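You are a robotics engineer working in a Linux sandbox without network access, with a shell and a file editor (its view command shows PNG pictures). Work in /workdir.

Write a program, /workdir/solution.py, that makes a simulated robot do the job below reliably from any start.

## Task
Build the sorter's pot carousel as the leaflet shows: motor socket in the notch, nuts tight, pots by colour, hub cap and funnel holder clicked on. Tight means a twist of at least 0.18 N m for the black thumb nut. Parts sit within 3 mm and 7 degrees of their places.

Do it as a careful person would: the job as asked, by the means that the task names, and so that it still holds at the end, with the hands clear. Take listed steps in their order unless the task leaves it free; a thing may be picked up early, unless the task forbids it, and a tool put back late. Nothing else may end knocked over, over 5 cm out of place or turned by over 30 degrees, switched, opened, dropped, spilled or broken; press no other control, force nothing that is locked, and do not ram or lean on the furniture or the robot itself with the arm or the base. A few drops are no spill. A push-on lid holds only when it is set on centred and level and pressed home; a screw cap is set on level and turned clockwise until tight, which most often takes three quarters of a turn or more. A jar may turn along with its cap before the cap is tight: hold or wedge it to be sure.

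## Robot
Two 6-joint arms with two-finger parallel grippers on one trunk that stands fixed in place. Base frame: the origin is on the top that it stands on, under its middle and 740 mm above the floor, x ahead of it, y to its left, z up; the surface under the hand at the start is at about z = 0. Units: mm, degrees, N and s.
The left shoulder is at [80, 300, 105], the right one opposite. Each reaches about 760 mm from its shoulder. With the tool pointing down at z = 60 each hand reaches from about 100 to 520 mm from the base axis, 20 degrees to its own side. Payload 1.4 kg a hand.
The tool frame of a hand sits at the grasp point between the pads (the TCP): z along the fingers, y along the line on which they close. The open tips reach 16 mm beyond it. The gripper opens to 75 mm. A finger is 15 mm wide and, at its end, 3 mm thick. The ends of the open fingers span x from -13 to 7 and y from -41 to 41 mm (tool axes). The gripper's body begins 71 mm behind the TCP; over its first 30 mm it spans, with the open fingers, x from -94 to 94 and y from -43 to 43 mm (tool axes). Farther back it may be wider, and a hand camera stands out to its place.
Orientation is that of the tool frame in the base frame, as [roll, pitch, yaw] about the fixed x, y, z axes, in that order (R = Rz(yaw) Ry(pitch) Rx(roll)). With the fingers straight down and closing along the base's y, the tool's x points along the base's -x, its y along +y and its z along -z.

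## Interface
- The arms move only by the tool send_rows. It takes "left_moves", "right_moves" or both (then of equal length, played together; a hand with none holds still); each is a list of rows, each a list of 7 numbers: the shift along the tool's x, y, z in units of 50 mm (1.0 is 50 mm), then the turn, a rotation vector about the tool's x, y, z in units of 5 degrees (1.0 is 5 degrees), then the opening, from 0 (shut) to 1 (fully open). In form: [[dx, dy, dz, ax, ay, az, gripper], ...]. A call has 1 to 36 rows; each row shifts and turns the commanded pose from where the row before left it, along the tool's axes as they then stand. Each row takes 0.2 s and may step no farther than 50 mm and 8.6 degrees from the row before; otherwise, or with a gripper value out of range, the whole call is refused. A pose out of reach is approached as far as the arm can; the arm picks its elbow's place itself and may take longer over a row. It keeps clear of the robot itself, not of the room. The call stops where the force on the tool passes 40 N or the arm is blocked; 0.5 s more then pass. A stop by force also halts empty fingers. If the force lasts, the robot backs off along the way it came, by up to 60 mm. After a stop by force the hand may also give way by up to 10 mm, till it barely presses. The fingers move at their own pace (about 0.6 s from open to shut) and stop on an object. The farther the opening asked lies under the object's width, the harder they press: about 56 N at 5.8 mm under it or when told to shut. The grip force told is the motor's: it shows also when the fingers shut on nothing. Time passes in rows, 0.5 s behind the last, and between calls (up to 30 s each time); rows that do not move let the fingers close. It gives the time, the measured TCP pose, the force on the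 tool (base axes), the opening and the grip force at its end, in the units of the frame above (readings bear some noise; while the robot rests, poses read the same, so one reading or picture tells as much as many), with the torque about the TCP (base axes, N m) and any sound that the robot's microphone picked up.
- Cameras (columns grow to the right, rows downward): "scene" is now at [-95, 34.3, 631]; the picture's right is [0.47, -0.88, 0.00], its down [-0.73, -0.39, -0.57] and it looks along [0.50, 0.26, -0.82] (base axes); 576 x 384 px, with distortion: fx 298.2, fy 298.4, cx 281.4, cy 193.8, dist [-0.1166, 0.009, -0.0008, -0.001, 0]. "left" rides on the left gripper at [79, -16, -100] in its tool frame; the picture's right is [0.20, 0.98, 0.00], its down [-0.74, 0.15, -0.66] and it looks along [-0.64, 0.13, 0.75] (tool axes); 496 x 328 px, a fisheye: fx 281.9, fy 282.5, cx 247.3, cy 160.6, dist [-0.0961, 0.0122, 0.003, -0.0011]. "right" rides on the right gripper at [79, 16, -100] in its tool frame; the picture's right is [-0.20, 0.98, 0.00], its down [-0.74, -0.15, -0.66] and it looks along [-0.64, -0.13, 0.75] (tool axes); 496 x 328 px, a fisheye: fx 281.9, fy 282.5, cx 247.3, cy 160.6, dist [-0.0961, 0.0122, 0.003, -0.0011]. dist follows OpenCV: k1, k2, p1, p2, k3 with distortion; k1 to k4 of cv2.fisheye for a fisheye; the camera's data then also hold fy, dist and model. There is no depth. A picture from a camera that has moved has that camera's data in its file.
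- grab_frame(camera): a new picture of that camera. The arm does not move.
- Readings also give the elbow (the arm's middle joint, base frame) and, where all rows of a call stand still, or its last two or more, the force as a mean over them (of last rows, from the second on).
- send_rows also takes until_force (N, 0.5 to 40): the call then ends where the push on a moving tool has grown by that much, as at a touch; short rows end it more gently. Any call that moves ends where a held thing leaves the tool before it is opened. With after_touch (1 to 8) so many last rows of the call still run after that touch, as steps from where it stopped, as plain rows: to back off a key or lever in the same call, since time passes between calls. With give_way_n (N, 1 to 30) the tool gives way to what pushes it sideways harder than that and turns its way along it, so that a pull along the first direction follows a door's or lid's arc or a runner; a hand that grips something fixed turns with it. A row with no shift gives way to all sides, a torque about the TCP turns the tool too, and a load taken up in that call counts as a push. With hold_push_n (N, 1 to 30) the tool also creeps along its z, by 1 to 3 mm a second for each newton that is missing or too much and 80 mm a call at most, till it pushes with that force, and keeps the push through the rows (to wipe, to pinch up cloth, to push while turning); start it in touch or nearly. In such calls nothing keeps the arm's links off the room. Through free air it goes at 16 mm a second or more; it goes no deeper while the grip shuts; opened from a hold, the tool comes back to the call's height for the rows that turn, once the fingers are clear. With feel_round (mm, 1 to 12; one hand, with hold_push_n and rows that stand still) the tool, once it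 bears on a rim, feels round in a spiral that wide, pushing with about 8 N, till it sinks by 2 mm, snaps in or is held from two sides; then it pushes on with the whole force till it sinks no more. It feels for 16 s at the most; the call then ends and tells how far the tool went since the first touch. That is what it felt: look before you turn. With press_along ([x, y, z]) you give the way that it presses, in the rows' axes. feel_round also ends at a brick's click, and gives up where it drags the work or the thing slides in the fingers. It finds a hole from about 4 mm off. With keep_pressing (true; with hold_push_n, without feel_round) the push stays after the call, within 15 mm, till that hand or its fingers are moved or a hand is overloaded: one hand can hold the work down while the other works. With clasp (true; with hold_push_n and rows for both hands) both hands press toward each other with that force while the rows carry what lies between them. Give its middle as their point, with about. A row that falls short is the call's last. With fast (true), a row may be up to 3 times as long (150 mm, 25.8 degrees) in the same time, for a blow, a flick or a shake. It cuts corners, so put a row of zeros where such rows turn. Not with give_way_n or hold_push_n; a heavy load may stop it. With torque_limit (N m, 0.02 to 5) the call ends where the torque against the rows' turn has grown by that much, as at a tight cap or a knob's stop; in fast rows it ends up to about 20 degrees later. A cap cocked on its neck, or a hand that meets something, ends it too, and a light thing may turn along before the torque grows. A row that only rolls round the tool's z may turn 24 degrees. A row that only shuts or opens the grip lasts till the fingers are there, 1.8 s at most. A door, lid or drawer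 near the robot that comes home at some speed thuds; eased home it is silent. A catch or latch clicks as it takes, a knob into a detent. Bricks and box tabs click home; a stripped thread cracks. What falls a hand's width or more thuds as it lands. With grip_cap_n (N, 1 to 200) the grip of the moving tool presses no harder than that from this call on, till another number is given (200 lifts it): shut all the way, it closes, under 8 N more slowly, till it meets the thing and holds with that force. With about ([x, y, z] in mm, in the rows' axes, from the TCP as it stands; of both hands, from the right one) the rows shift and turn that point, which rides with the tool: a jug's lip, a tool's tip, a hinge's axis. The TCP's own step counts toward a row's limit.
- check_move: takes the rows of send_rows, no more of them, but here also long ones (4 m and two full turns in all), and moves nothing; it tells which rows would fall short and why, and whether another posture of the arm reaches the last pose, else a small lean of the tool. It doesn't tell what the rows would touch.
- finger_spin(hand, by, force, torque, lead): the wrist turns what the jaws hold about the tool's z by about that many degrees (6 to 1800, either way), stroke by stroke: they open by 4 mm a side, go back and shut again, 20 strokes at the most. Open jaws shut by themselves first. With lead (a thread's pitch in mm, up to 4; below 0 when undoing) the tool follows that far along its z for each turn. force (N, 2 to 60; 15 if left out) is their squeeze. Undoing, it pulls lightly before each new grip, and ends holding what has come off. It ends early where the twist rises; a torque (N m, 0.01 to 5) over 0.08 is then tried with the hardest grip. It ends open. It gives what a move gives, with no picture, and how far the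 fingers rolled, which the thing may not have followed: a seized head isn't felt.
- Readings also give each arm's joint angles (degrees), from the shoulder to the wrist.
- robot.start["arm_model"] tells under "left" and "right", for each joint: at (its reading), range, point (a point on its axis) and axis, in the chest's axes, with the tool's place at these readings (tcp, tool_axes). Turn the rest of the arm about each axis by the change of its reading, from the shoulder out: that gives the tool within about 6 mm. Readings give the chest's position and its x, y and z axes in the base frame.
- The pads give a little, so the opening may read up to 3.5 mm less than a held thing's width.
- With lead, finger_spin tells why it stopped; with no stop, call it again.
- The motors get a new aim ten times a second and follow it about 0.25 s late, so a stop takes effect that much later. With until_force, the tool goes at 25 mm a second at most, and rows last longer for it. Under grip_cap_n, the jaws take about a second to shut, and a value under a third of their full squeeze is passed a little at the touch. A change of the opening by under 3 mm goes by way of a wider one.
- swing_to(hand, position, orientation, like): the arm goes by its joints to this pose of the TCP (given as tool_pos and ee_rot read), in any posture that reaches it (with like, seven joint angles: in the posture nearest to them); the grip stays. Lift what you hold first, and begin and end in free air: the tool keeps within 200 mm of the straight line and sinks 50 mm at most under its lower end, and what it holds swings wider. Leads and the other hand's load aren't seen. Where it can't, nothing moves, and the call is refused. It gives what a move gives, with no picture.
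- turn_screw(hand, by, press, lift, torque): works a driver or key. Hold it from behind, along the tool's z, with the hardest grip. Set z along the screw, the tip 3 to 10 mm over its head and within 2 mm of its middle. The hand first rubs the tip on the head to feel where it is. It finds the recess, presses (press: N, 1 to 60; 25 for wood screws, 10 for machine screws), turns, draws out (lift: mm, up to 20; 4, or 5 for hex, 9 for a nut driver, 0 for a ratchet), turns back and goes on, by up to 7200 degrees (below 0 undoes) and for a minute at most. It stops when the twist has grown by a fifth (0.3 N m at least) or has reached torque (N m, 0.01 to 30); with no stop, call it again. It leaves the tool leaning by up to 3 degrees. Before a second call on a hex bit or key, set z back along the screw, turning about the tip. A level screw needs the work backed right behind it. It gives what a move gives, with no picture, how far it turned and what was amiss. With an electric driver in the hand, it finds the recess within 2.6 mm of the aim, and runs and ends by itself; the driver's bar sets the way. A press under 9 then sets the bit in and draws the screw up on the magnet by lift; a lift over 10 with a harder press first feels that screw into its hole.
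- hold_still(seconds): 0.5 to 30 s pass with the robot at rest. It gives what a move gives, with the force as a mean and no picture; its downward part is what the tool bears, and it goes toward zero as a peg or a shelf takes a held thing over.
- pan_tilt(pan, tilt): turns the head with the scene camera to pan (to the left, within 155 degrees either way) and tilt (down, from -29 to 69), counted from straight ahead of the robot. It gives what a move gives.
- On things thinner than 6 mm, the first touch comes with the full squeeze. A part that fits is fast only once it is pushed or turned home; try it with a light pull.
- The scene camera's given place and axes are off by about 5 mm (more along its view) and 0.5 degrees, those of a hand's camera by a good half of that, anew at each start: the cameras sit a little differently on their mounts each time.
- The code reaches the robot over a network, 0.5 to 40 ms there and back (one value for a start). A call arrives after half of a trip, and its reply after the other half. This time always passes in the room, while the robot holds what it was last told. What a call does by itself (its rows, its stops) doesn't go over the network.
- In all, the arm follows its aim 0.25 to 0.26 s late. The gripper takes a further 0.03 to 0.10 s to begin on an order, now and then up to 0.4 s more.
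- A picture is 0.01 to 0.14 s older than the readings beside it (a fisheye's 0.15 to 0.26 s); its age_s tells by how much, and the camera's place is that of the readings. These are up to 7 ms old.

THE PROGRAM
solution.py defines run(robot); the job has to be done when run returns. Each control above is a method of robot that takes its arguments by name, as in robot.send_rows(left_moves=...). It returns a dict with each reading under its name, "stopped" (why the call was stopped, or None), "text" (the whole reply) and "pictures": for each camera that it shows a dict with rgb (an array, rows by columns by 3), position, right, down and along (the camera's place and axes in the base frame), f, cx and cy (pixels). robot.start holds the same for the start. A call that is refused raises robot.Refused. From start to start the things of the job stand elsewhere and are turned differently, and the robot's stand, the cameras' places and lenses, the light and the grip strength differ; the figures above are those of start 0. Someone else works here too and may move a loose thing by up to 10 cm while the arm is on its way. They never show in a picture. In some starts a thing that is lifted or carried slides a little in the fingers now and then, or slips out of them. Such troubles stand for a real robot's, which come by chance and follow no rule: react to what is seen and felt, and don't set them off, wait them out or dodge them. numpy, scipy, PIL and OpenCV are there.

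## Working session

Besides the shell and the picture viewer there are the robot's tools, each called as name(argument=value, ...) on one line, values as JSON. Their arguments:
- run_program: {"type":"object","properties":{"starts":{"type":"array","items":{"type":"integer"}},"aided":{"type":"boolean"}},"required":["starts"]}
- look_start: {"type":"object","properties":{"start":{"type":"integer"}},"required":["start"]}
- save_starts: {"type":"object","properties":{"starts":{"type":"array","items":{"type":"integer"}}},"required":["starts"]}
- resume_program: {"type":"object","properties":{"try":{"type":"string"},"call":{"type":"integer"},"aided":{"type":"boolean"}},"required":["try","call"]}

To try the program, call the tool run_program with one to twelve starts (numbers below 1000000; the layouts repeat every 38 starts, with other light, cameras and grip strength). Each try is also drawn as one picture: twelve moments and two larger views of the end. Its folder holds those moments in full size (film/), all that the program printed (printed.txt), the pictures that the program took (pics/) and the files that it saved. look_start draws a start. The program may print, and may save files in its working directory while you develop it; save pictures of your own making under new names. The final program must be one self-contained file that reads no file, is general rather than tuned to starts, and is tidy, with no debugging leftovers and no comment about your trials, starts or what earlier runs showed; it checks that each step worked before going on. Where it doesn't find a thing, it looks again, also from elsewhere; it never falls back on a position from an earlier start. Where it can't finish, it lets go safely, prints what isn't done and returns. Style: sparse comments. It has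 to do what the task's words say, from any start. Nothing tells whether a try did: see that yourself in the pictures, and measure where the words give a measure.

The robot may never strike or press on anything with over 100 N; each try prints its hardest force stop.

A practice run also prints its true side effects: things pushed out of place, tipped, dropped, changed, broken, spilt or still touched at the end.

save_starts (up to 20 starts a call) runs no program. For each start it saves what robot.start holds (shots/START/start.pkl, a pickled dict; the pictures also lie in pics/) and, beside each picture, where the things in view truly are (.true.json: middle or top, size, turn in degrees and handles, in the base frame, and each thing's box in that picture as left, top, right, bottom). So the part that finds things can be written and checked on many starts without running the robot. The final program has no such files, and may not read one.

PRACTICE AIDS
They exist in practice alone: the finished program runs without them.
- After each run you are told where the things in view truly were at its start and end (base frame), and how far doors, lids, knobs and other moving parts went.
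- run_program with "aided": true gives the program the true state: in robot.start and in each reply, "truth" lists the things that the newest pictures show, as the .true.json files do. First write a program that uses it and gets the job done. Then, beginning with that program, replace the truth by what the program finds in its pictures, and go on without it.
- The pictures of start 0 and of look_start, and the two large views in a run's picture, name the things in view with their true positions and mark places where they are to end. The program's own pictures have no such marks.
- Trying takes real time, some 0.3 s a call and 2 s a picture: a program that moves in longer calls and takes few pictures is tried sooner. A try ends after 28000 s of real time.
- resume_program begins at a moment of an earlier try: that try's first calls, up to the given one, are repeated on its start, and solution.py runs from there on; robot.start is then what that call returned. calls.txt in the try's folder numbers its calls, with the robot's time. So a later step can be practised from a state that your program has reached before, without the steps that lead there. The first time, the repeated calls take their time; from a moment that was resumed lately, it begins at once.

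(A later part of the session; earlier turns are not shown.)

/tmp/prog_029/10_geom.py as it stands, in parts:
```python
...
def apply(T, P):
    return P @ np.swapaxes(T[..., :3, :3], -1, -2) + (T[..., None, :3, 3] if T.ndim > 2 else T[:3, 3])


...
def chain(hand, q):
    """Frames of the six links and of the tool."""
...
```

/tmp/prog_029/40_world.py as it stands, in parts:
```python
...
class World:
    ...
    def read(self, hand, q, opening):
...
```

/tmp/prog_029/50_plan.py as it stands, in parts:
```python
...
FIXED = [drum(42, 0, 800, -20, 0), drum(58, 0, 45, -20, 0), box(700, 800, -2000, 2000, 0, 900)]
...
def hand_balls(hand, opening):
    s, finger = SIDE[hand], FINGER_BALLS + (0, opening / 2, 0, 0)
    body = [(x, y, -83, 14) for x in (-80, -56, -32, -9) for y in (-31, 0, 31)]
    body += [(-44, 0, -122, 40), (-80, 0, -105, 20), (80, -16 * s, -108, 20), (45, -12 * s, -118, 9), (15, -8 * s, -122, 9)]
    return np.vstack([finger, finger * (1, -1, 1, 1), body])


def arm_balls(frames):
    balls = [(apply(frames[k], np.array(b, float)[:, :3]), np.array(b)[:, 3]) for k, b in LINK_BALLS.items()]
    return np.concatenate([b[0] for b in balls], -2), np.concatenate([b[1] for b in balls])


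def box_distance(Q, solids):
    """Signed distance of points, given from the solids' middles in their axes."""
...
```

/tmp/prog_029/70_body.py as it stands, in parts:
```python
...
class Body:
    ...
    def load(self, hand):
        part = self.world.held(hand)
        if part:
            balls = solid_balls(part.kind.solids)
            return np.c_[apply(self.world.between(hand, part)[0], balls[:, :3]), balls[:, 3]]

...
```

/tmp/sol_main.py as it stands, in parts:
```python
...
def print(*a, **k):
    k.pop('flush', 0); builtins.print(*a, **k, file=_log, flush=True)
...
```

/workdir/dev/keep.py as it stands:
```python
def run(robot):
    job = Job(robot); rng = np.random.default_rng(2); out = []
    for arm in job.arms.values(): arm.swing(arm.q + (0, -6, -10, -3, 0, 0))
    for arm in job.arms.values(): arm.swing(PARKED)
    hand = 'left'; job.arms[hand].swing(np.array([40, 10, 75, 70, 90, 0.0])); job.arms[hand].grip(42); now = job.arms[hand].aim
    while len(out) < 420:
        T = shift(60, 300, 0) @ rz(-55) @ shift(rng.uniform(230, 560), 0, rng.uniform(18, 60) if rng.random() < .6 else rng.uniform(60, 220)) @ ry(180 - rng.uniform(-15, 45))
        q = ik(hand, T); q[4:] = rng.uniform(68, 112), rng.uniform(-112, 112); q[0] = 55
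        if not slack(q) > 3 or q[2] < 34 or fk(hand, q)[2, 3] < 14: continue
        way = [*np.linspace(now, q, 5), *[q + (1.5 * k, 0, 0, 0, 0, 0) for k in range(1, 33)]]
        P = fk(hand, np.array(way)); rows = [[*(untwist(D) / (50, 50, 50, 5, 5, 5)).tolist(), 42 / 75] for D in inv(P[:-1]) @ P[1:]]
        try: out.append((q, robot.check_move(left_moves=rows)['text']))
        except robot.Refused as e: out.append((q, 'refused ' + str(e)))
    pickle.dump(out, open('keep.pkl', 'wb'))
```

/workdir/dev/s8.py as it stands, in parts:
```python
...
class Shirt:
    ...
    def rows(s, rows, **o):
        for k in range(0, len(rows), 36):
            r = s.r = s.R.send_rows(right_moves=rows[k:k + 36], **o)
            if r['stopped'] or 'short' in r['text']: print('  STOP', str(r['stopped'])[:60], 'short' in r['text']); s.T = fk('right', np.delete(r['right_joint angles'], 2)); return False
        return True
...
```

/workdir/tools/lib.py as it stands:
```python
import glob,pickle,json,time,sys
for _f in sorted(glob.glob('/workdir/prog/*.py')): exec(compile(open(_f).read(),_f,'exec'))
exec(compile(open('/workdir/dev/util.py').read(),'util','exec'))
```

run_program(starts=[94], aided=true)

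```text
start 94: the program ran to its end; ended at 14 s after 426 calls; force stops 0; side effects: none; picture: runs/031_start94/film.png
truly, at the start (base frame, mm): carousel base middle [191.0, -36.0, 94.0], turned 166.0 degrees; stepper motor middle [259.0, -241.0, 53.0], turned -90.0 degrees; motor plate middle [342.0, -298.0, 15.0], turned -90.0 degrees; turntable middle [388.0, 275.0, 15.0], turned -90.0 degrees; red sorting pot middle [110.0, 167.0, 18.0], turned -91.0 degrees; yellow sorting pot middle [338.0, 113.0, 22.0], turned 149.0 degrees; green sorting pot middle [243.0, 274.0, 22.0], turned -115.0 degrees; blue sorting pot middle [262.0, 129.0, 22.0], turned -149.0 degrees; feed funnel middle [428.0, -372.0, 27.0], turned -124.0 degrees; black thumb nut middle [273.0, -323.0, 11.0], turned 16.0 degrees; black thumb nut middle [313.0, -467.0, 12.0], turned 39.0 degrees; hub cap middle [450.0, 25.0, 8.0], turned 142.0 degrees; funnel holder middle [560.0, -341.0, 10.0], turned 180.0 degrees; white motor tray middle [350.0, -333.0, 20.0], turned -90.0 degrees; grey pot tray middle [350.0, 233.0, 5.0], turned -90.0 degrees; green plug middle [260.0, 432.0, 7.0], turned 180.0 degrees
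truly, at the end (base frame, mm): carousel base middle [191.0, -36.0, 94.0], turned 166.0 degrees; stepper motor middle [259.0, -241.0, 53.0], turned -90.0 degrees; motor plate middle [342.0, -298.0, 15.0], turned -90.0 degrees; turntable middle [388.0, 275.0, 15.0], turned -90.0 degrees; red sorting pot middle [110.0, 167.0, 18.0], turned -91.0 degrees; yellow sorting pot middle [338.0, 113.0, 22.0], turned 149.0 degrees; green sorting pot middle [243.0, 274.0, 22.0], turned -115.0 degrees; blue sorting pot middle [262.0, 129.0, 22.0], turned -149.0 degrees; feed funnel middle [428.0, -372.0, 27.0], turned -124.0 degrees; black thumb nut middle [273.0, -323.0, 11.0], turned 16.0 degrees; black thumb nut middle [313.0, -467.0, 12.0], turned 39.0 degrees; hub cap middle [450.0, 25.0, 8.0], turned 142.0 degrees; funnel holder middle [560.0, -341.0, 10.0], turned 180.0 degrees; grey pot tray middle [350.0, 233.0, 5.0], turned -90.0 degrees; carousel leaflet middle [610.0, -55.0, 133.0], turned -89.0 degrees; white motor tray middle [350.0, -333.0, 20.0], turned -90.0 degrees
```

```bash
cd /workdir; export OMP_NUM_THREADS=1 OPENBLAS_NUM_THREADS=1; cat > /tmp/a.py <<'E'
exec(open('/workdir/tools/lib.py').read())
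import re,collections
out=pickle.load(open('runs/031_start94/keep.pkl','rb'))
print(out[0][1][:400]);C=collections.Counter();rows=[]
def gaps(h,q,op=42):
    fr=chain(h,q);A,r=arm_balls(fr);B=hand_balls(h,op);P=np.vstack([A,apply(fr[6],B[:,:3])]);r=np.r_[r,B[:,3]]
    S=np.array(FIXED,float)
    return box_distance(P[:,None]-S[:,:3],S)-r[:,None]
for q,t in out:
    m=re.search(r'row (\d+): ([^;]*);',t)
    if not m: C[t[:40]]+=1;continue
    k=int(m[1]);C[m[2]]+=1
    if k<6: continue
    qq=q+(1.5*(k-5.5),0,0,0,0,0);g=gaps('left',qq);g[-0:0]=0;g[8:11,3:5]=999;g[:,3:5]=999;g[:,2]=999
    i,j=np.unravel_index(g.argmin(),g.shape);rows.append((m[2][-10:],i if i<11 else 'fing' if i<101 else i,j,g.min(),qq))
print(C)
G=collections.defaultdict(list)
for r in rows: G[r[:3]].append(round(r[3]))
for k in sorted(G,key=str): print(k,len(G[k]),np.percentile(G[k],[0,25,50,75,100]))
E
python3 /tmp/a.py
```

```text
left hand would fall short: row 21, 22, 23, 24, 25, 26, 27, 28, 29, 30, 31, 32, 33, 34, 35, 36 (row 21: the arm would meet the robot's body; short by 3.0 mm and 1.0 degrees; no clear posture reaches the last pose from here)
Counter({"the arm would meet the robot's body": 310, 'the arm would meet the other arm': 71, 'every row is in reach': 39})
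("bot's body", 'fing', np.int64(0)) 6 [-47.   -39.75 -31.5  -27.   -23.  ]
("bot's body", np.int64(0), np.int64(0)) 9 [-49. -48. -41. -33. -23.]
("bot's body", np.int64(1), np.int64(0)) 5 [-48. -37. -34. -29. -27.]
("bot's body", np.int64(103), np.int64(0)) 1 [-26. -26. -26. -26. -26.]
("bot's body", np.int64(104), np.int64(0)) 3 [-38.  -36.5 -35.  -32.  -29. ]
("bot's body", np.int64(105), np.int64(0)) 2 [-48.   -43.25 -38.5  -33.75 -29.  ]
("bot's body", np.int64(106), np.int64(0)) 1 [-31. -31. -31. -31. -31.]
("bot's body", np.int64(107), np.int64(0)) 2 [-36.  -34.5 -33.  -31.5 -30. ]
("bot's body", np.int64(114), np.int64(0)) 1 [-43. -43. -43. -43. -43.]
("bot's body", np.int64(115), np.int64(0)) 1 [-43. -43. -43. -43. -43.]
("bot's body", np.int64(116), np.int64(0)) 1 [-28. -28. -28. -28. -28.]
("bot's body", np.int64(118), np.int64(0)) 1 [-20. -20. -20. -20. -20.]
("bot's body", np.int64(119), np.int64(0)) 25 [-55. -30. -26. -23. -20.]
("bot's body", np.int64(120), np.int64(0)) 2 [-49.  -42.5 -36.  -29.5 -23. ]
("bot's body", np.int64(3), np.int64(0)) 32 [-63.  -53.5 -46.  -31.  -18. ]
("bot's body", np.int64(7), np.int64(0)) 11 [-53.  -50.5 -33.  -29.5 -22. ]
("bot's body", np.int64(8), np.int64(5)) 207 [-30.  -23.  -20.  -17.5 -11. ]
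(' other arm', np.int64(119), np.int64(0)) 1 [-26. -26. -26. -26. -26.]
(' other arm', np.int64(8), np.int64(5)) 70 [-24. -24. -20. -17. -10.]
```

```bash
cd /workdir && export OMP_NUM_THREADS=1 OPENBLAS_NUM_THREADS=1; cat > /tmp/a.py <<'E'
exec(open('/workdir/tools/lib.py').read())
import re,collections
out=pickle.load(open('runs/031_start94/keep.pkl','rb'));rows=[]
def gaps(h,q,op=42):
    fr=chain(h,q);A,r=arm_balls(fr);B=hand_balls(h,op);P=np.vstack([A,apply(fr[6],B[:,:3])]);r=np.r_[r,B[:,3]]
    S=np.array(FIXED,float)
    return box_distance(P[:,None]-S[:,:3],S)-r[:,None]
for q,t in out:
    m=re.search(r'short: row (\d+).*\(row (\d+): ([^;]*);',t)
    if not m: continue
    k=int(m[1])
    if k<6: continue
    qq=q+(1.5*(k-4.5),0,0,0,0,0);g=gaps('left',qq);g[:,5:]=999;g[:,2]=999
    i,j=np.unravel_index(g.argmin(),g.shape);rows.append((m[3][-10:],int(i) if i<11 else 'fing' if i<101 else 'body' if i<113 else int(i),int(j),g.min(),qq,int(m[2])-k))
G=collections.defaultdict(list)
for r in rows: G[r[:3]].append(round(r[3]))
for k in sorted(G,key=str): print(k,len(G[k]),np.percentile(G[k],[0,25,50,75,100]))
print(collections.Counter(r[5] for r in rows).most_common(5),len(hand_balls('left',42)))
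E
python3 /tmp/a.py
```

```text
("bot's body", 'body', 0) 49 [-51. -15.  -4.   5.  16.]
("bot's body", 'body', 3) 6 [10.   12.75 16.   19.25 38.  ]
("bot's body", 'fing', 0) 24 [-47.   -28.25  -5.     7.    11.  ]
("bot's body", 'fing', 1) 18 [-6.   11.   11.   13.75 17.  ]
("bot's body", 'fing', 3) 6 [ 2.   8.5 11.5 16.  18. ]
("bot's body", 'fing', 4) 28 [ 3.   12.75 23.   31.25 47.  ]
("bot's body", 0, 0) 17 [-57. -49. -31. -17.   0.]
("bot's body", 1, 0) 9 [-54. -39. -34. -20.  10.]
("bot's body", 1, 3) 1 [25. 25. 25. 25. 25.]
("bot's body", 114, 0) 1 [-42. -42. -42. -42. -42.]
("bot's body", 115, 0) 1 [-51. -51. -51. -51. -51.]
("bot's body", 116, 0) 2 [-34. -28. -22. -16. -10.]
("bot's body", 118, 0) 9 [-28. -11.  -6.   0.   8.]
("bot's body", 119, 0) 62 [-50.   -28.75 -18.    -8.25  15.  ]
("bot's body", 119, 1) 1 [15. 15. 15. 15. 15.]
("bot's body", 119, 3) 1 [20. 20. 20. 20. 20.]
("bot's body", 120, 0) 5 [-35. -27. -25. -15.  -9.]
("bot's body", 2, 0) 1 [-30. -30. -30. -30. -30.]
("bot's body", 3, 0) 36 [-69.   -59.25 -50.5  -32.75  -2.  ]
("bot's body", 5, 0) 1 [-9. -9. -9. -9. -9.]
("bot's body", 6, 0) 4 [-7.  -2.5  3.5 13.5 30. ]
("bot's body", 7, 0) 28 [-59.  -40.  -15.5  -1.   40. ]
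(' other arm', 'body', 3) 9 [ 7.  8. 10. 11. 19.]
(' other arm', 'fing', 3) 14 [-8.    2.25  5.    8.75 20.  ]
(' other arm', 118, 3) 2 [ 9.   10.25 11.5  12.75 14.  ]
(' other arm', 119, 0) 6 [-32.    -7.25  -3.5    2.5    6.  ]
(' other arm', 119, 3) 5 [-4. -2. 12. 15. 17.]
(' other arm', 5, 0) 14 [-1.    3.75 10.5  13.   25.  ]
(' other arm', 6, 0) 13 [-17.   7.  14.  15.  23.]
(' other arm', 7, 0) 8 [-9.   1.5 15.5 19.  30. ]
[(0, 381)] 111
```

```bash
cd /workdir; ls; wc -l prog/*.py; cat mk
```

```text
dev
go
mk
pics
prog
runs
shots
solution.py
src
start0
tools
view
   170 prog/10_geom.py
   238 prog/20_shapes.py
   222 prog/30_view.py
   220 prog/40_world.py
   263 prog/45_find.py
   289 prog/50_plan.py
   109 prog/60_arm.py
   200 prog/70_body.py
   444 prog/80_job.py
  2155 total
#!/bin/bash
# ./mk  -> final ; ./mk NAME -> with dev hooks and dev/NAME.py
cd /workdir
if [ -z "$1" ]; then cat prog/*.py | grep -vE "^ *self\.(trace|mark)\(" > solution.py; else (cat prog/*.py dev/util.py; for n in "$@"; do echo; cat dev/$n.py; done) > solution.py; fi
python3 -c "import ast;ast.parse(open('solution.py').read())" && wc -l solution.py
```

```bash
cd /workdir; cat prog/10_geom.py prog/20_shapes.py
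```

```text
"""Builds the pot carousel: finds the parts by their shapes, then sets each one in place under the hand's camera."""
import re

import cv2
import numpy as np
from scipy.spatial.transform import Rotation

# ---------------------------------------------------------------- geometry and kinematics (mm, degrees)

SIDE = {'left': 1.0, 'right': -1.0}
OTHER = {'left': 'right', 'right': 'left'}
LOW = np.array([-148., -88, 2, -88, 2, -118])
HIGH = np.array([173., 118, 175, 88, 178, 118])
norm = np.linalg.norm


def shift(x=0.0, y=0.0, z=0.0):
    p = np.stack(np.broadcast_arrays(x, y, z), -1)
    T = np.tile(np.eye(4), p.shape[:-1] + (1, 1))
    T[..., :3, 3] = p
    return T


def spin(axis, angle):
    a, i, j = np.radians(angle), (axis + 1) % 3, (axis + 2) % 3
    T = np.tile(np.eye(4), np.shape(a) + (1, 1))
    T[..., i, i] = T[..., j, j] = np.cos(a)
    T[..., j, i], T[..., i, j] = np.sin(a), -np.sin(a)
    return T


def rx(angle):
    return spin(0, angle)


def ry(angle):
    return spin(1, angle)


def rz(angle):
    return spin(2, angle)


def frame(R, p=(0, 0, 0)):
    T = np.eye(4)
    T[:3, :3], T[:3, 3] = R, p
    return T


def inv(T):
    return np.linalg.inv(T)


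def apply(T, P):
    return P @ np.swapaxes(T[..., :3, :3], -1, -2) + (T[..., None, :3, 3] if T.ndim > 2 else T[:3, 3])


def unit(v):
    return v / (norm(v, axis=-1, keepdims=True) + 1e-12)


def wrap(a, period=360.0):
    return (a + period / 2) % period - period / 2


def ramp(v, lo, hi):
    return np.clip((v - lo) / (hi - lo), 0, 1)


def twist(v):
    """The pose of a shift and a rotation vector."""
    return frame(Rotation.from_rotvec(v[3:], degrees=True).as_matrix(), v[:3])


def untwist(T):
    return np.r_[T[:3, 3], Rotation.from_matrix(T[:3, :3]).as_rotvec(degrees=True)]


def adjoint(T):
    A = np.kron(np.eye(2), T[:3, :3])
    A[:3, 3:] = np.radians(np.cross(T[:3, 3], T[:3, :3].T).T)
    return A


def heading(T):
    return np.degrees(np.arctan2(T[..., 1, 0] - T[..., 0, 1], T[..., 0, 0] + T[..., 1, 1]))


def tilt(T):
    return np.degrees(np.arccos(np.clip(T[..., 2, 2], -1, 1)))


LINKS = [shift(60, 0, 64.1), shift(20, 0, 41), shift(0, 0, 264), shift(-60, 0, 245), shift(0, 0, 74.1), shift()]
TCP = shift(44, 0, 166.3)
AXES = [2, 1, 1, 1, 0, 2]


def chain(hand, q):
    """Frames of the six links and of the tool."""
    s = SIDE[hand]
    angles = (q - (0, 0, 0, 0, 90, 0)) * (-s, 1, 1, 1, -s, -s)
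    frames = [shift(0, 300 * s, 0)]
    for j in range(6):
        frames.append(frames[-1] @ LINKS[j] @ spin(AXES[j], angles[..., j]))
    return frames[1:] + [frames[-1] @ TCP]


def fk(hand, q):
    return chain(hand, q)[-1]


def joint_axes(hand, q):
    """Points on the joints' axes, and their directions."""
    s, frames = SIDE[hand], chain(hand, q)[:6]
    directions = np.array([T[:3, k] for T, k in zip(frames, AXES)]) * np.c_[[-s, 1, 1, 1, -s, -s]]
    return np.array([T[:3, 3] for T in frames]), directions


def jacobian(hand, q, point):
    """Shift of a point that rides with the tool, and the tool's turn, for a degree of each joint."""
    at, direction = joint_axes(hand, q)
    return np.c_[np.radians(np.cross(direction, point - at)), direction].T


def ik(hand, T):
    """Joint angles for tool poses; NaN where the arm is too short."""
    s = SIDE[hand]
    w = (T @ inv(TCP))[..., :3, 3] - (60, 300 * s, 105.1)
    azimuth = np.degrees(np.arctan2(w[..., 1], w[..., 0]))
    M = rz(-azimuth) @ T
    pitch = np.arctan2(M[..., 0, 2], M[..., 2, 2])
    u, v = np.hypot(w[..., 0], w[..., 1]) - 20 - 74.1 * np.sin(pitch), w[..., 2] - 74.1 * np.cos(pitch)
    fore = np.hypot(60, 245)
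    c = (u * u + v * v - 264 ** 2 - fore ** 2) / (2 * 264 * fore)
    bend = np.arccos(np.where(np.abs(c) < 0.985, c, np.nan))
    q2 = np.degrees(np.arctan2(u, v) - np.arctan2(fore * np.sin(bend), 264 + fore * c))
    q3 = np.degrees(bend + np.arctan2(60, 245))
    return np.stack([-s * azimuth, q2, q3, wrap(np.degrees(pitch) - q2 - q3),
                     90 + s * np.degrees(np.arcsin(np.clip(M[..., 1, 2], -1, 1))),
                     -s * np.degrees(np.arctan2(M[..., 1, 0], M[..., 1, 1]))], -1)


def slack(q):
    """Degrees left to the nearest joint limit."""
    return np.nan_to_num(np.minimum(q - LOW, HIGH - q).min(-1), nan=-90.0)


def outreach(q):
    """How far the wrist lies ahead of the first joint's axis."""
    a, b, c = np.moveaxis(np.radians(np.cumsum(q[..., 1:4], -1)), -1, 0)
    return 20 + 264 * np.sin(a) + 245 * np.sin(b) - 60 * np.cos(b) + 74.1 * np.sin(c)


def gravity(hand, q, load):
    """The weight's torque on each joint in N m, with a load in kg at the TCP."""
    frames, (at, direction) = chain(hand, q), joint_axes(hand, q)
    masses = [(1, 1.47, (0, 0, 132)), (2, 0.98, (-54, 0, 121)), (3, 0.47, (0, 0, 55)), (4, 0.4, (0, 0, 0)),
              (5, 0.73, (12, 0, 70)), (6, load, (0, 0, 0))]
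    torque = np.zeros(6)
    for link, mass, centre in masses:
        lever = apply(frames[link], np.array(centre)) - at
        torque[:link + 1] += (direction * np.cross(lever, (0, 0, -9.81e-3 * mass))).sum(1)[:link + 1]
    return torque


def camera_mount(hand):
    s = SIDE[hand]
    along = unit(np.array([-0.6438, 0.1297 * s, 0.7541]))
    down = unit(np.cross(along, (0.1996 * s, 0.9799, 0.0019 * s)))
    return frame(np.c_[np.cross(down, along), down, along], (78.7, -15.6 * s, -100.1))


# ---------------------------------------------------------------- shapes: skins to see, solids to keep clear of

PAINTS = ['none', 'teal', 'orange', 'red', 'yellow', 'green', 'blue', 'brass', 'black', 'dark', 'plain']


def ring(r, z, x=0.0, y=0.0, n=32):
    a, r = np.arange(n) * 2 * np.pi / n, r * (1 + 3.3 / n ** 2)
    return np.c_[x + r * np.cos(a), y + r * np.sin(a), np.full(n, float(z))]


def square(hx, hy, z, x=0.0, y=0.0, n=4):
    a = (np.arange(n) + (0.5 if n == 4 else 0)) * 2 * np.pi / n
    m = np.maximum(np.abs(np.cos(a)), np.abs(np.sin(a)))
    return np.c_[x + hx * np.cos(a) / m, y + hy * np.sin(a) / m, np.full(n, float(z))]


def rounded(hx, hy, r, z, n=3):
    a = np.radians(np.linspace(0, 90, n))
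    corner = np.c_[hx - r + r * np.cos(a), hy - r + r * np.sin(a), np.full(n, float(z))]
    return np.vstack([corner, corner[::-1] * (-1, 1, 1), corner * (-1, -1, 1), corner[::-1] * (1, -1, 1)])


def skin(loops, paint):
    """Quads between loops that run from the bottom's middle, up the outside, to the top's middle."""
    L = np.array(loops, float)
    M = np.roll(L, -1, 1)
    quads = np.stack([L[:-1], M[:-1], M[1:], L[1:]], 2)
    paint = [paint] * len(quads) if isinstance(paint, str) else paint
    return quads, np.repeat([[PAINTS.index(p)] for p in paint], L.shape[1], 1)


def lathe(profile, paint, x=0.0, y=0.0, n=32):
    return skin([ring(r, z, x, y, n) for r, z in profile], paint)


def tube(inner, outer, z0, z1, paint, x=0.0, y=0.0, n=32):
    return lathe([(inner, z0), (outer, z0), (outer, z1), (inner, z1), (inner, z0)], paint, x, y, n)


def rod(r, z0, z1, paint, x=0.0, y=0.0, n=24):
    return lathe([(0, z0), (r, z0), (r, z1), (0, z1)], paint, x, y, n)


def block(x0, x1, y0, y1, z0, z1, paint):
    x, y, hx, hy = (x0 + x1) / 2, (y0 + y1) / 2, (x1 - x0) / 2, (y1 - y0) / 2
    return skin([square(k * hx, k * hy, z, x, y) for k, z in ((0, z0), (1, z0), (1, z1), (0, z1))], paint)


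def box(x0, x1, y0, y1, z0, z1, corner=0.0):
    return [(x0 + x1) / 2, (y0 + y1) / 2, (z0 + z1) / 2, (x1 - x0) / 2, (y1 - y0) / 2, (z1 - z0) / 2, corner]


def drum(r, z0, z1, x=0.0, y=0.0):
    return box(x - r, x + r, y - r, y + r, z0, z1, r)


class Shape:
    def __init__(self, skins):
        faces, paints, ends, sides, n = [], [], [], [], 0
        for quads, paint in skins:
            k = n + np.arange(paint.size).reshape(paint.shape)
            n += paint.size
            faces.append(quads.reshape(-1, 4, 3))
            paints.append(paint.ravel())
            ends += [quads[:, :, :2].reshape(-1, 2, 3), quads[:, :, 1:3].reshape(-1, 2, 3)]
            sides += [np.c_[k.ravel(), np.roll(k, 1, 0).ravel()], np.c_[k.ravel(), np.roll(k, -1, 1).ravel()]]
        self.skins, self.faces, self.paint = skins, np.vstack(faces), np.concatenate(paints)
        self.ends, self.sides = np.vstack(ends), np.vstack(sides)
        self.normal = unit(np.cross(self.faces[:, 2] - self.faces[:, 0], self.faces[:, 3] - self.faces[:, 1]))
        self.level = (self.faces.mean(1) * self.normal).sum(1)
        a, b = self.sides.T
        self.sharp = ((self.normal[a] * self.normal[b]).sum(1) < 0.8) | (self.paint[a] != self.paint[b])
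        self.points = np.unique(self.faces.reshape(-1, 3).round(2), axis=0)
        self.middle = (self.points.min(0) + self.points.max(0)) / 2
        self.radius = norm(self.points - self.middle, axis=1).max()

    def facing(self, eye):
        return self.normal @ eye > self.level

    def cast(self, eye, rays):
        """Distance and face of the first hit along unit rays from the eye."""
        dist, face = np.full(len(rays), np.inf), np.zeros(len(rays), int)
        c = self.middle - eye
        near = np.flatnonzero(c @ c - np.maximum(rays @ c, 0) ** 2 < self.radius ** 2 if norm(c) > self.radius
                              else np.ones(len(rays)))
        if len(near):
            front = np.flatnonzero(self.facing(eye))
            V, d = self.faces[front] - eye, rays[near].astype(np.float32)
            W = np.cross(V, np.roll(V, -1, 1)).astype(np.float32)
            i, j = np.nonzero((d @ W[:, 0].T <= 0) & (d @ W[:, 1].T <= 0) & (d @ W[:, 2].T <= 0) & (d @ W[:, 3].T <= 0))
            N = self.normal[front[j]]
            t = (self.level[front[j]] - N @ eye) / np.minimum((rays[near[i]] * N).sum(1), -1e-9)
            order = np.argsort(-t)
            dist[near[i[order]]], face[near[i[order]]] = t[order], front[j[order]]
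        return dist, face


def joined(shapes):
    return Shape([(apply(T, quads), paint) for shape, T in shapes for quads, paint in shape.skins])


def finger_shape(side):
    rows = [(-72, 3, -85, 3, 27, 27), (-38.1, 6.75, -54.5, 2.75, 18, 16), (-11.15, 6.65, -29.7, 0.98, 6.95, 6),
            (3.67, 6.73, -16.2, 0.11, 4.3, 3), (15.9, 5.95, -4.74, 0.09, 2.79, 1.5)]
    L = np.array([[(f, i, z), (f, o, z), (b, ob, z), (b, i, z)] for z, f, b, i, o, ob in rows])
    L = np.array([[L[0].mean(0)] * 4, *L, [L[-1].mean(0)] * 4]) * (1, side, 1)
    return Shape([skin(L[:, ::side], 'dark')])


FINGERS = {side: finger_shape(side) for side in (-1, 1)}
PALM = Shape([block(-90, 4, -66, 66, -105, -61, 'dark')])
BRACKET = Shape([block(0, 100, -36, 36, -130, -88, 'dark'), block(-85, 0, -42, 42, -165, -105, 'dark')])
LIMBS = [Shape([skin([rounded(k * hx, k * hy, k * 14, z, 2) + (x, 0, 0)
                      for k, (z, x, hx, hy) in zip([0, *[1] * len(rows), 0], [rows[0], *rows, rows[-1]])], 'dark')]) for rows in (
    [(-15, 0, 34, 34), (30, 15, 38, 38), (68, 20, 25, 38)], [(0, 0, 30, 34), (110, 0, 25, 26), (250, 0, 30, 34)],
    [(-36, 0, 22, 38), (0, -15, 48, 42), (50, -45, 46, 40), (110, -60, 28, 32), (270, -60, 30, 32)],
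    [(-34, 0, 34, 40), (100, 0, 34, 40)], [(-34, 0, 58, 36), (45, 0, 58, 36)])]
FOOT = Shape([block(-39, 39, -103, 103, 0, 5, 'dark'), rod(36, 5, 50, 'dark', n=12)])
MAST = Shape([rod(62, 0, 40, 'dark', -20, n=12)])


class Grip:
    """The fingers close across the part's y turned by an azimuth, so far ahead of a point and so deep past it."""

    def __init__(self, point, width, depth, azimuths=range(0, 360, 15), leans=range(-24, 49, 6), ahead=0, cost=0.0):
        self.point, self.width, self.depth, self.ahead = np.array(point, float), width, depth, ahead
        self.azimuths, self.leans, self.cost = list(azimuths), list(leans), cost + (ahead / 25) ** 2

    def pose(self, azimuth, lean):
        return shift(*self.point) @ rz(azimuth) @ shift(self.ahead) @ ry(180.0 - lean) @ shift(-0.5, 0, self.depth - 16)


class Kind:
    """What a part looks like and how it is held; turns is the number of yaws that look alike, 0 if round."""

    def __init__(self, skins, solids, paint=None, grips=(), turns=1, mass=0.02, rough=False):
        self.shape, self.solids, self.paint = Shape(skins), np.array(solids, float), paint
        self.grips, self.turns, self.mass, self.rough = grips, turns, mass, rough


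def base_kind():
    skins = [block(-40, 90, -25, 25, 0, 5, 'plain'), block(-85, 135, -70, 70, 5, 20.8, 'plain'),
             block(-32, 32, -63, -49, 20.8, 21, 'plain'),
             block(-25.4, 25.4, 22, 25.4, 20.8, 34.2, 'teal'), block(95.6, 128.4, -19.5, 19.5, 20.8, 25, 'teal'),
             block(103.1, 120.9, -8.9, 8.9, 25, 171, 'plain'), block(106.1, 117.9, -5.9, 5.9, 171, 186.3, 'plain')]
    solids = [box(-85, 135, -70, 70, 0, 21), box(-26, 26, -26, 26, 21, 35), box(95, 129, -20, 20, 21, 25),
              box(103, 121, -9, 9, 21, 171), box(106, 118, -6, 6, 171, 187)]
    for s in (-1, 1):
        skins += [block(*sorted((22 * s, 25.4 * s)), -25.4, 22, 20.8, 34.2, 'teal'),
                  block(*sorted((10.2 * s, 22 * s)), -25.4, -22, 20.8, 34.2, 'teal'),
                  lathe([(0, 20.8), (6, 20.8), (6, 61), (2.8, 61), (2.8, 73.4), (0, 73.4)], 'plain', 50 * s, n=16)]
        solids += [drum(6, 21, 61, 50 * s), drum(3, 61, 74, 50 * s)]
    return Kind(skins, solids, 'teal')


def motor_kind():
    body = [rounded(21, 21, 3.2, z, 2) * (k, k, 1) for k, z in ((0, 0), (1, 0), (1, 9.1), (1, 30.6), (1, 40), (0, 40))]
    skins = [skin(body, ['plain', 'plain', 'dark', 'plain', 'plain']), rod(10.25, 40.1, 65.9, 'brass'),
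             block(-6.9, 6.9, -6.9, 6.9, 65.9, 85.9, 'brass'), rod(3.5, 85.9, 97, 'plain', n=16),
             block(-7.8, 7.8, -27.9, -21, 0, 8.7, 'plain'), block(-14.2, 14.2, -21.2, -21, 11.9, 27.9, 'plain')]
    solids = [box(-21, 21, -21, 21, 0, 40), box(-8, 8, -28, -21, 0, 9), drum(10, 40, 86), drum(3.5, 86, 97)]
    return Kind(skins, solids, 'brass', [Grip((0, 0, 56), 20.5, 9)], mass=0.3)


def plate_kind():
    skins = [skin([ring(r, 0, x, n=24), square(half, 20.9, 0, x, n=24), square(half, 20.9, 6, x, n=24),
                   ring(r, 6, x, n=24), ring(r, 0, x, n=24)], 'teal')
             for x, half, r in ((0, 38, 11.9), (-50, 12, 3.7), (50, 12, 3.7))]
    grips = [Grip((0, 0, 3), 42, depth, (0, 180), ahead=x, cost=cost)
             for depth, cost in ((5.5, 0), (1.8, 0.5), (0.2, 2)) for x in (0, -14, 14, -28, 28)]
    return Kind(skins, [box(-62, 62, -21, 21, 0, 6)], 'teal', grips, 2, 0.035)


def turntable_kind():
    hole = [square(7.1, 7.1, z, n=64) for z in (0, 22)]
    outside = [ring(r, z, n=64) for r, z in ((88.1, 0), (88.1, 4), (17, 4), (17, 22))]
    seats = [(59, 0), (0, 59), (-59, 0), (0, -59)]
    skins = [skin([hole[0], *outside, hole[1], hole[0]], 'plain')] + [tube(21.6, 24.3, 4, 11.2, 'plain', *p) for p in seats]
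    solids = [drum(88, 0, 4), drum(17, 4, 22)] + [drum(24.5, 4, 11, *p) for p in seats]
    return Kind(skins, solids, None, [Grip((0, 0, 15), 34, 7)], 4, 0.12)


def holder_kind():
    socket = skin([square(k, k, z) for k, z in ((6.2, 0), (11, 0), (11, 20), (6.2, 20), (6.2, 0))], 'teal')
    skins = [tube(21.8, 26.8, 0, 6.4, 'teal', -53), block(-29, -11, -8, 8, 0, 6.4, 'teal'), socket]
    solids = [drum(27, 0, 6.5, -53), box(-29, -11, -8, 8, 0, 6.5), box(-11, 11, -11, 11, 0, 20)]
    grips = [Grip((0, 0, 11.5), 22, 7, (0, 180)), Grip((0, 0, 14.5), 22, 5, (90, 270)),
             Grip((-53, 0, 3.2), 53.6, -0.5, [a + b for a in (0, 180) for b in range(-45, 46, 15)], cost=7)]
    return Kind(skins, solids, 'teal', grips)


def funnel_kind():
    profile = [(7, 0), (9, 0), (9, 5.8), (21, 22), (21, 31.8), (24, 31.8), (24, 46), (22, 46), (19.2, 22), (7, 5.8), (7, 0)]
    solids = [drum(10, 0, 8), drum(16, 8, 16), drum(21, 16, 32), drum(24, 32, 46)]
    grips = [Grip((0, 0, 39.5), 48, 5.5, leans=[*range(-108, -24, 12), *range(-24, 48, 6), *range(48, 120, 12)]),
             Grip((0, 0, 38), 48, 3, leans=[*range(-156, -119, 12), *range(120, 157, 12)])]
    return Kind([lathe(profile, 'orange')], solids, 'orange', grips, 0)


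def pot_kind(colour):
    return Kind([lathe([(0, 0), (19.8, 0), (22.4, 36), (20.2, 36), (0, 16)], colour)], [drum(20.5, 0, 12), drum(22, 12, 36)],
                colour, [Grip((0, 0, 29), 43, 9)], 0)


def nut_kind():
    profile = [(3.4, 0), (6.9, 0), (6.9, 4), (12.85, 4), (12.85, 14), (3.4, 14), (3.4, 0)]
    grips = [Grip((0, 0, 9.5), 25.5, 4.5, leans=range(-18, 19, 6)), Grip((0, 0, 9.5), 25.5, 4.5, leans=(-24, 24, 30, 36, 42), cost=2.5)]
    return Kind([lathe(profile, 'black', n=24)], [drum(7, 0, 4), drum(13, 4, 14)], 'black', grips, 0)


def cap_kind():
    profile = [(0, 0), (8.2, 0), (8.2, 3.3), (11.8, 3.3), (11.8, 16), (0, 16)]
    return Kind([lathe(profile, 'orange')], [drum(8.5, 0, 4), drum(12, 4, 16)], 'orange', [Grip((0, 0, 10), 24, 5.5)], 0)


def tray_kind(turns, skins=(), solids=()):
    loops = [rounded(140 - k, 145 - k, 12 - k, z) for k, z in ((0, 0), (0, 10), (2.5, 10), (2.5, 4))]
    walls = [box(-140, 140, *sorted((141 * s, 145 * s)), 0, 10) for s in (-1, 1)]
    walls += [box(*sorted((136 * s, 140 * s)), -145, 145, 0, 10) for s in (-1, 1)]
    return Kind([skin([loops[0] * (0, 0, 1), *loops, loops[-1] * (0, 0, 1)], 'plain'), *skins],
                [box(-140, 140, -145, 145, 0, 4), *walls, *solids], turns=turns, rough=True)


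COLOURS = {'blue': 270, 'green': 180, 'yellow': 90, 'red': 0}
KINDS = {
    'base': base_kind(), 'motor': motor_kind(), 'plate': plate_kind(), 'turntable': turntable_kind(),
    'holder': holder_kind(), 'funnel': funnel_kind(), 'first nut': nut_kind(), 'second nut': nut_kind(),
    'cap': cap_kind(),
    **{f'{colour} pot': pot_kind(colour) for colour in COLOURS},
    'grey tray': tray_kind(2),
    'white tray': tray_kind(1, [tube(21, 24, 4, 40, 'plain', 88, -88)],
                            [drum(25, 4, 40, 88, -88), box(-38, 22, -4, 4, 4, 12), box(-38, 22, 66, 74, 4, 12)]),
    'basket': Kind([skin([rounded(170 * k, 130 * k, 25 * k, z) for k, z in ((0, 0), (0.93, 0), (1, 80), (0, 80))], 'plain')],
                   [box(-170, 170, -130, 130, 0, 80, 20), box(-140, 140, -100, 100, 80, 125, 40)], turns=2, rough=True),
    'leaflet': Kind([block(0, 2, -210, 210, 0, 297, 'plain')], [box(0, 40, -210, 210, 0, 297)], rough=True),
}
```

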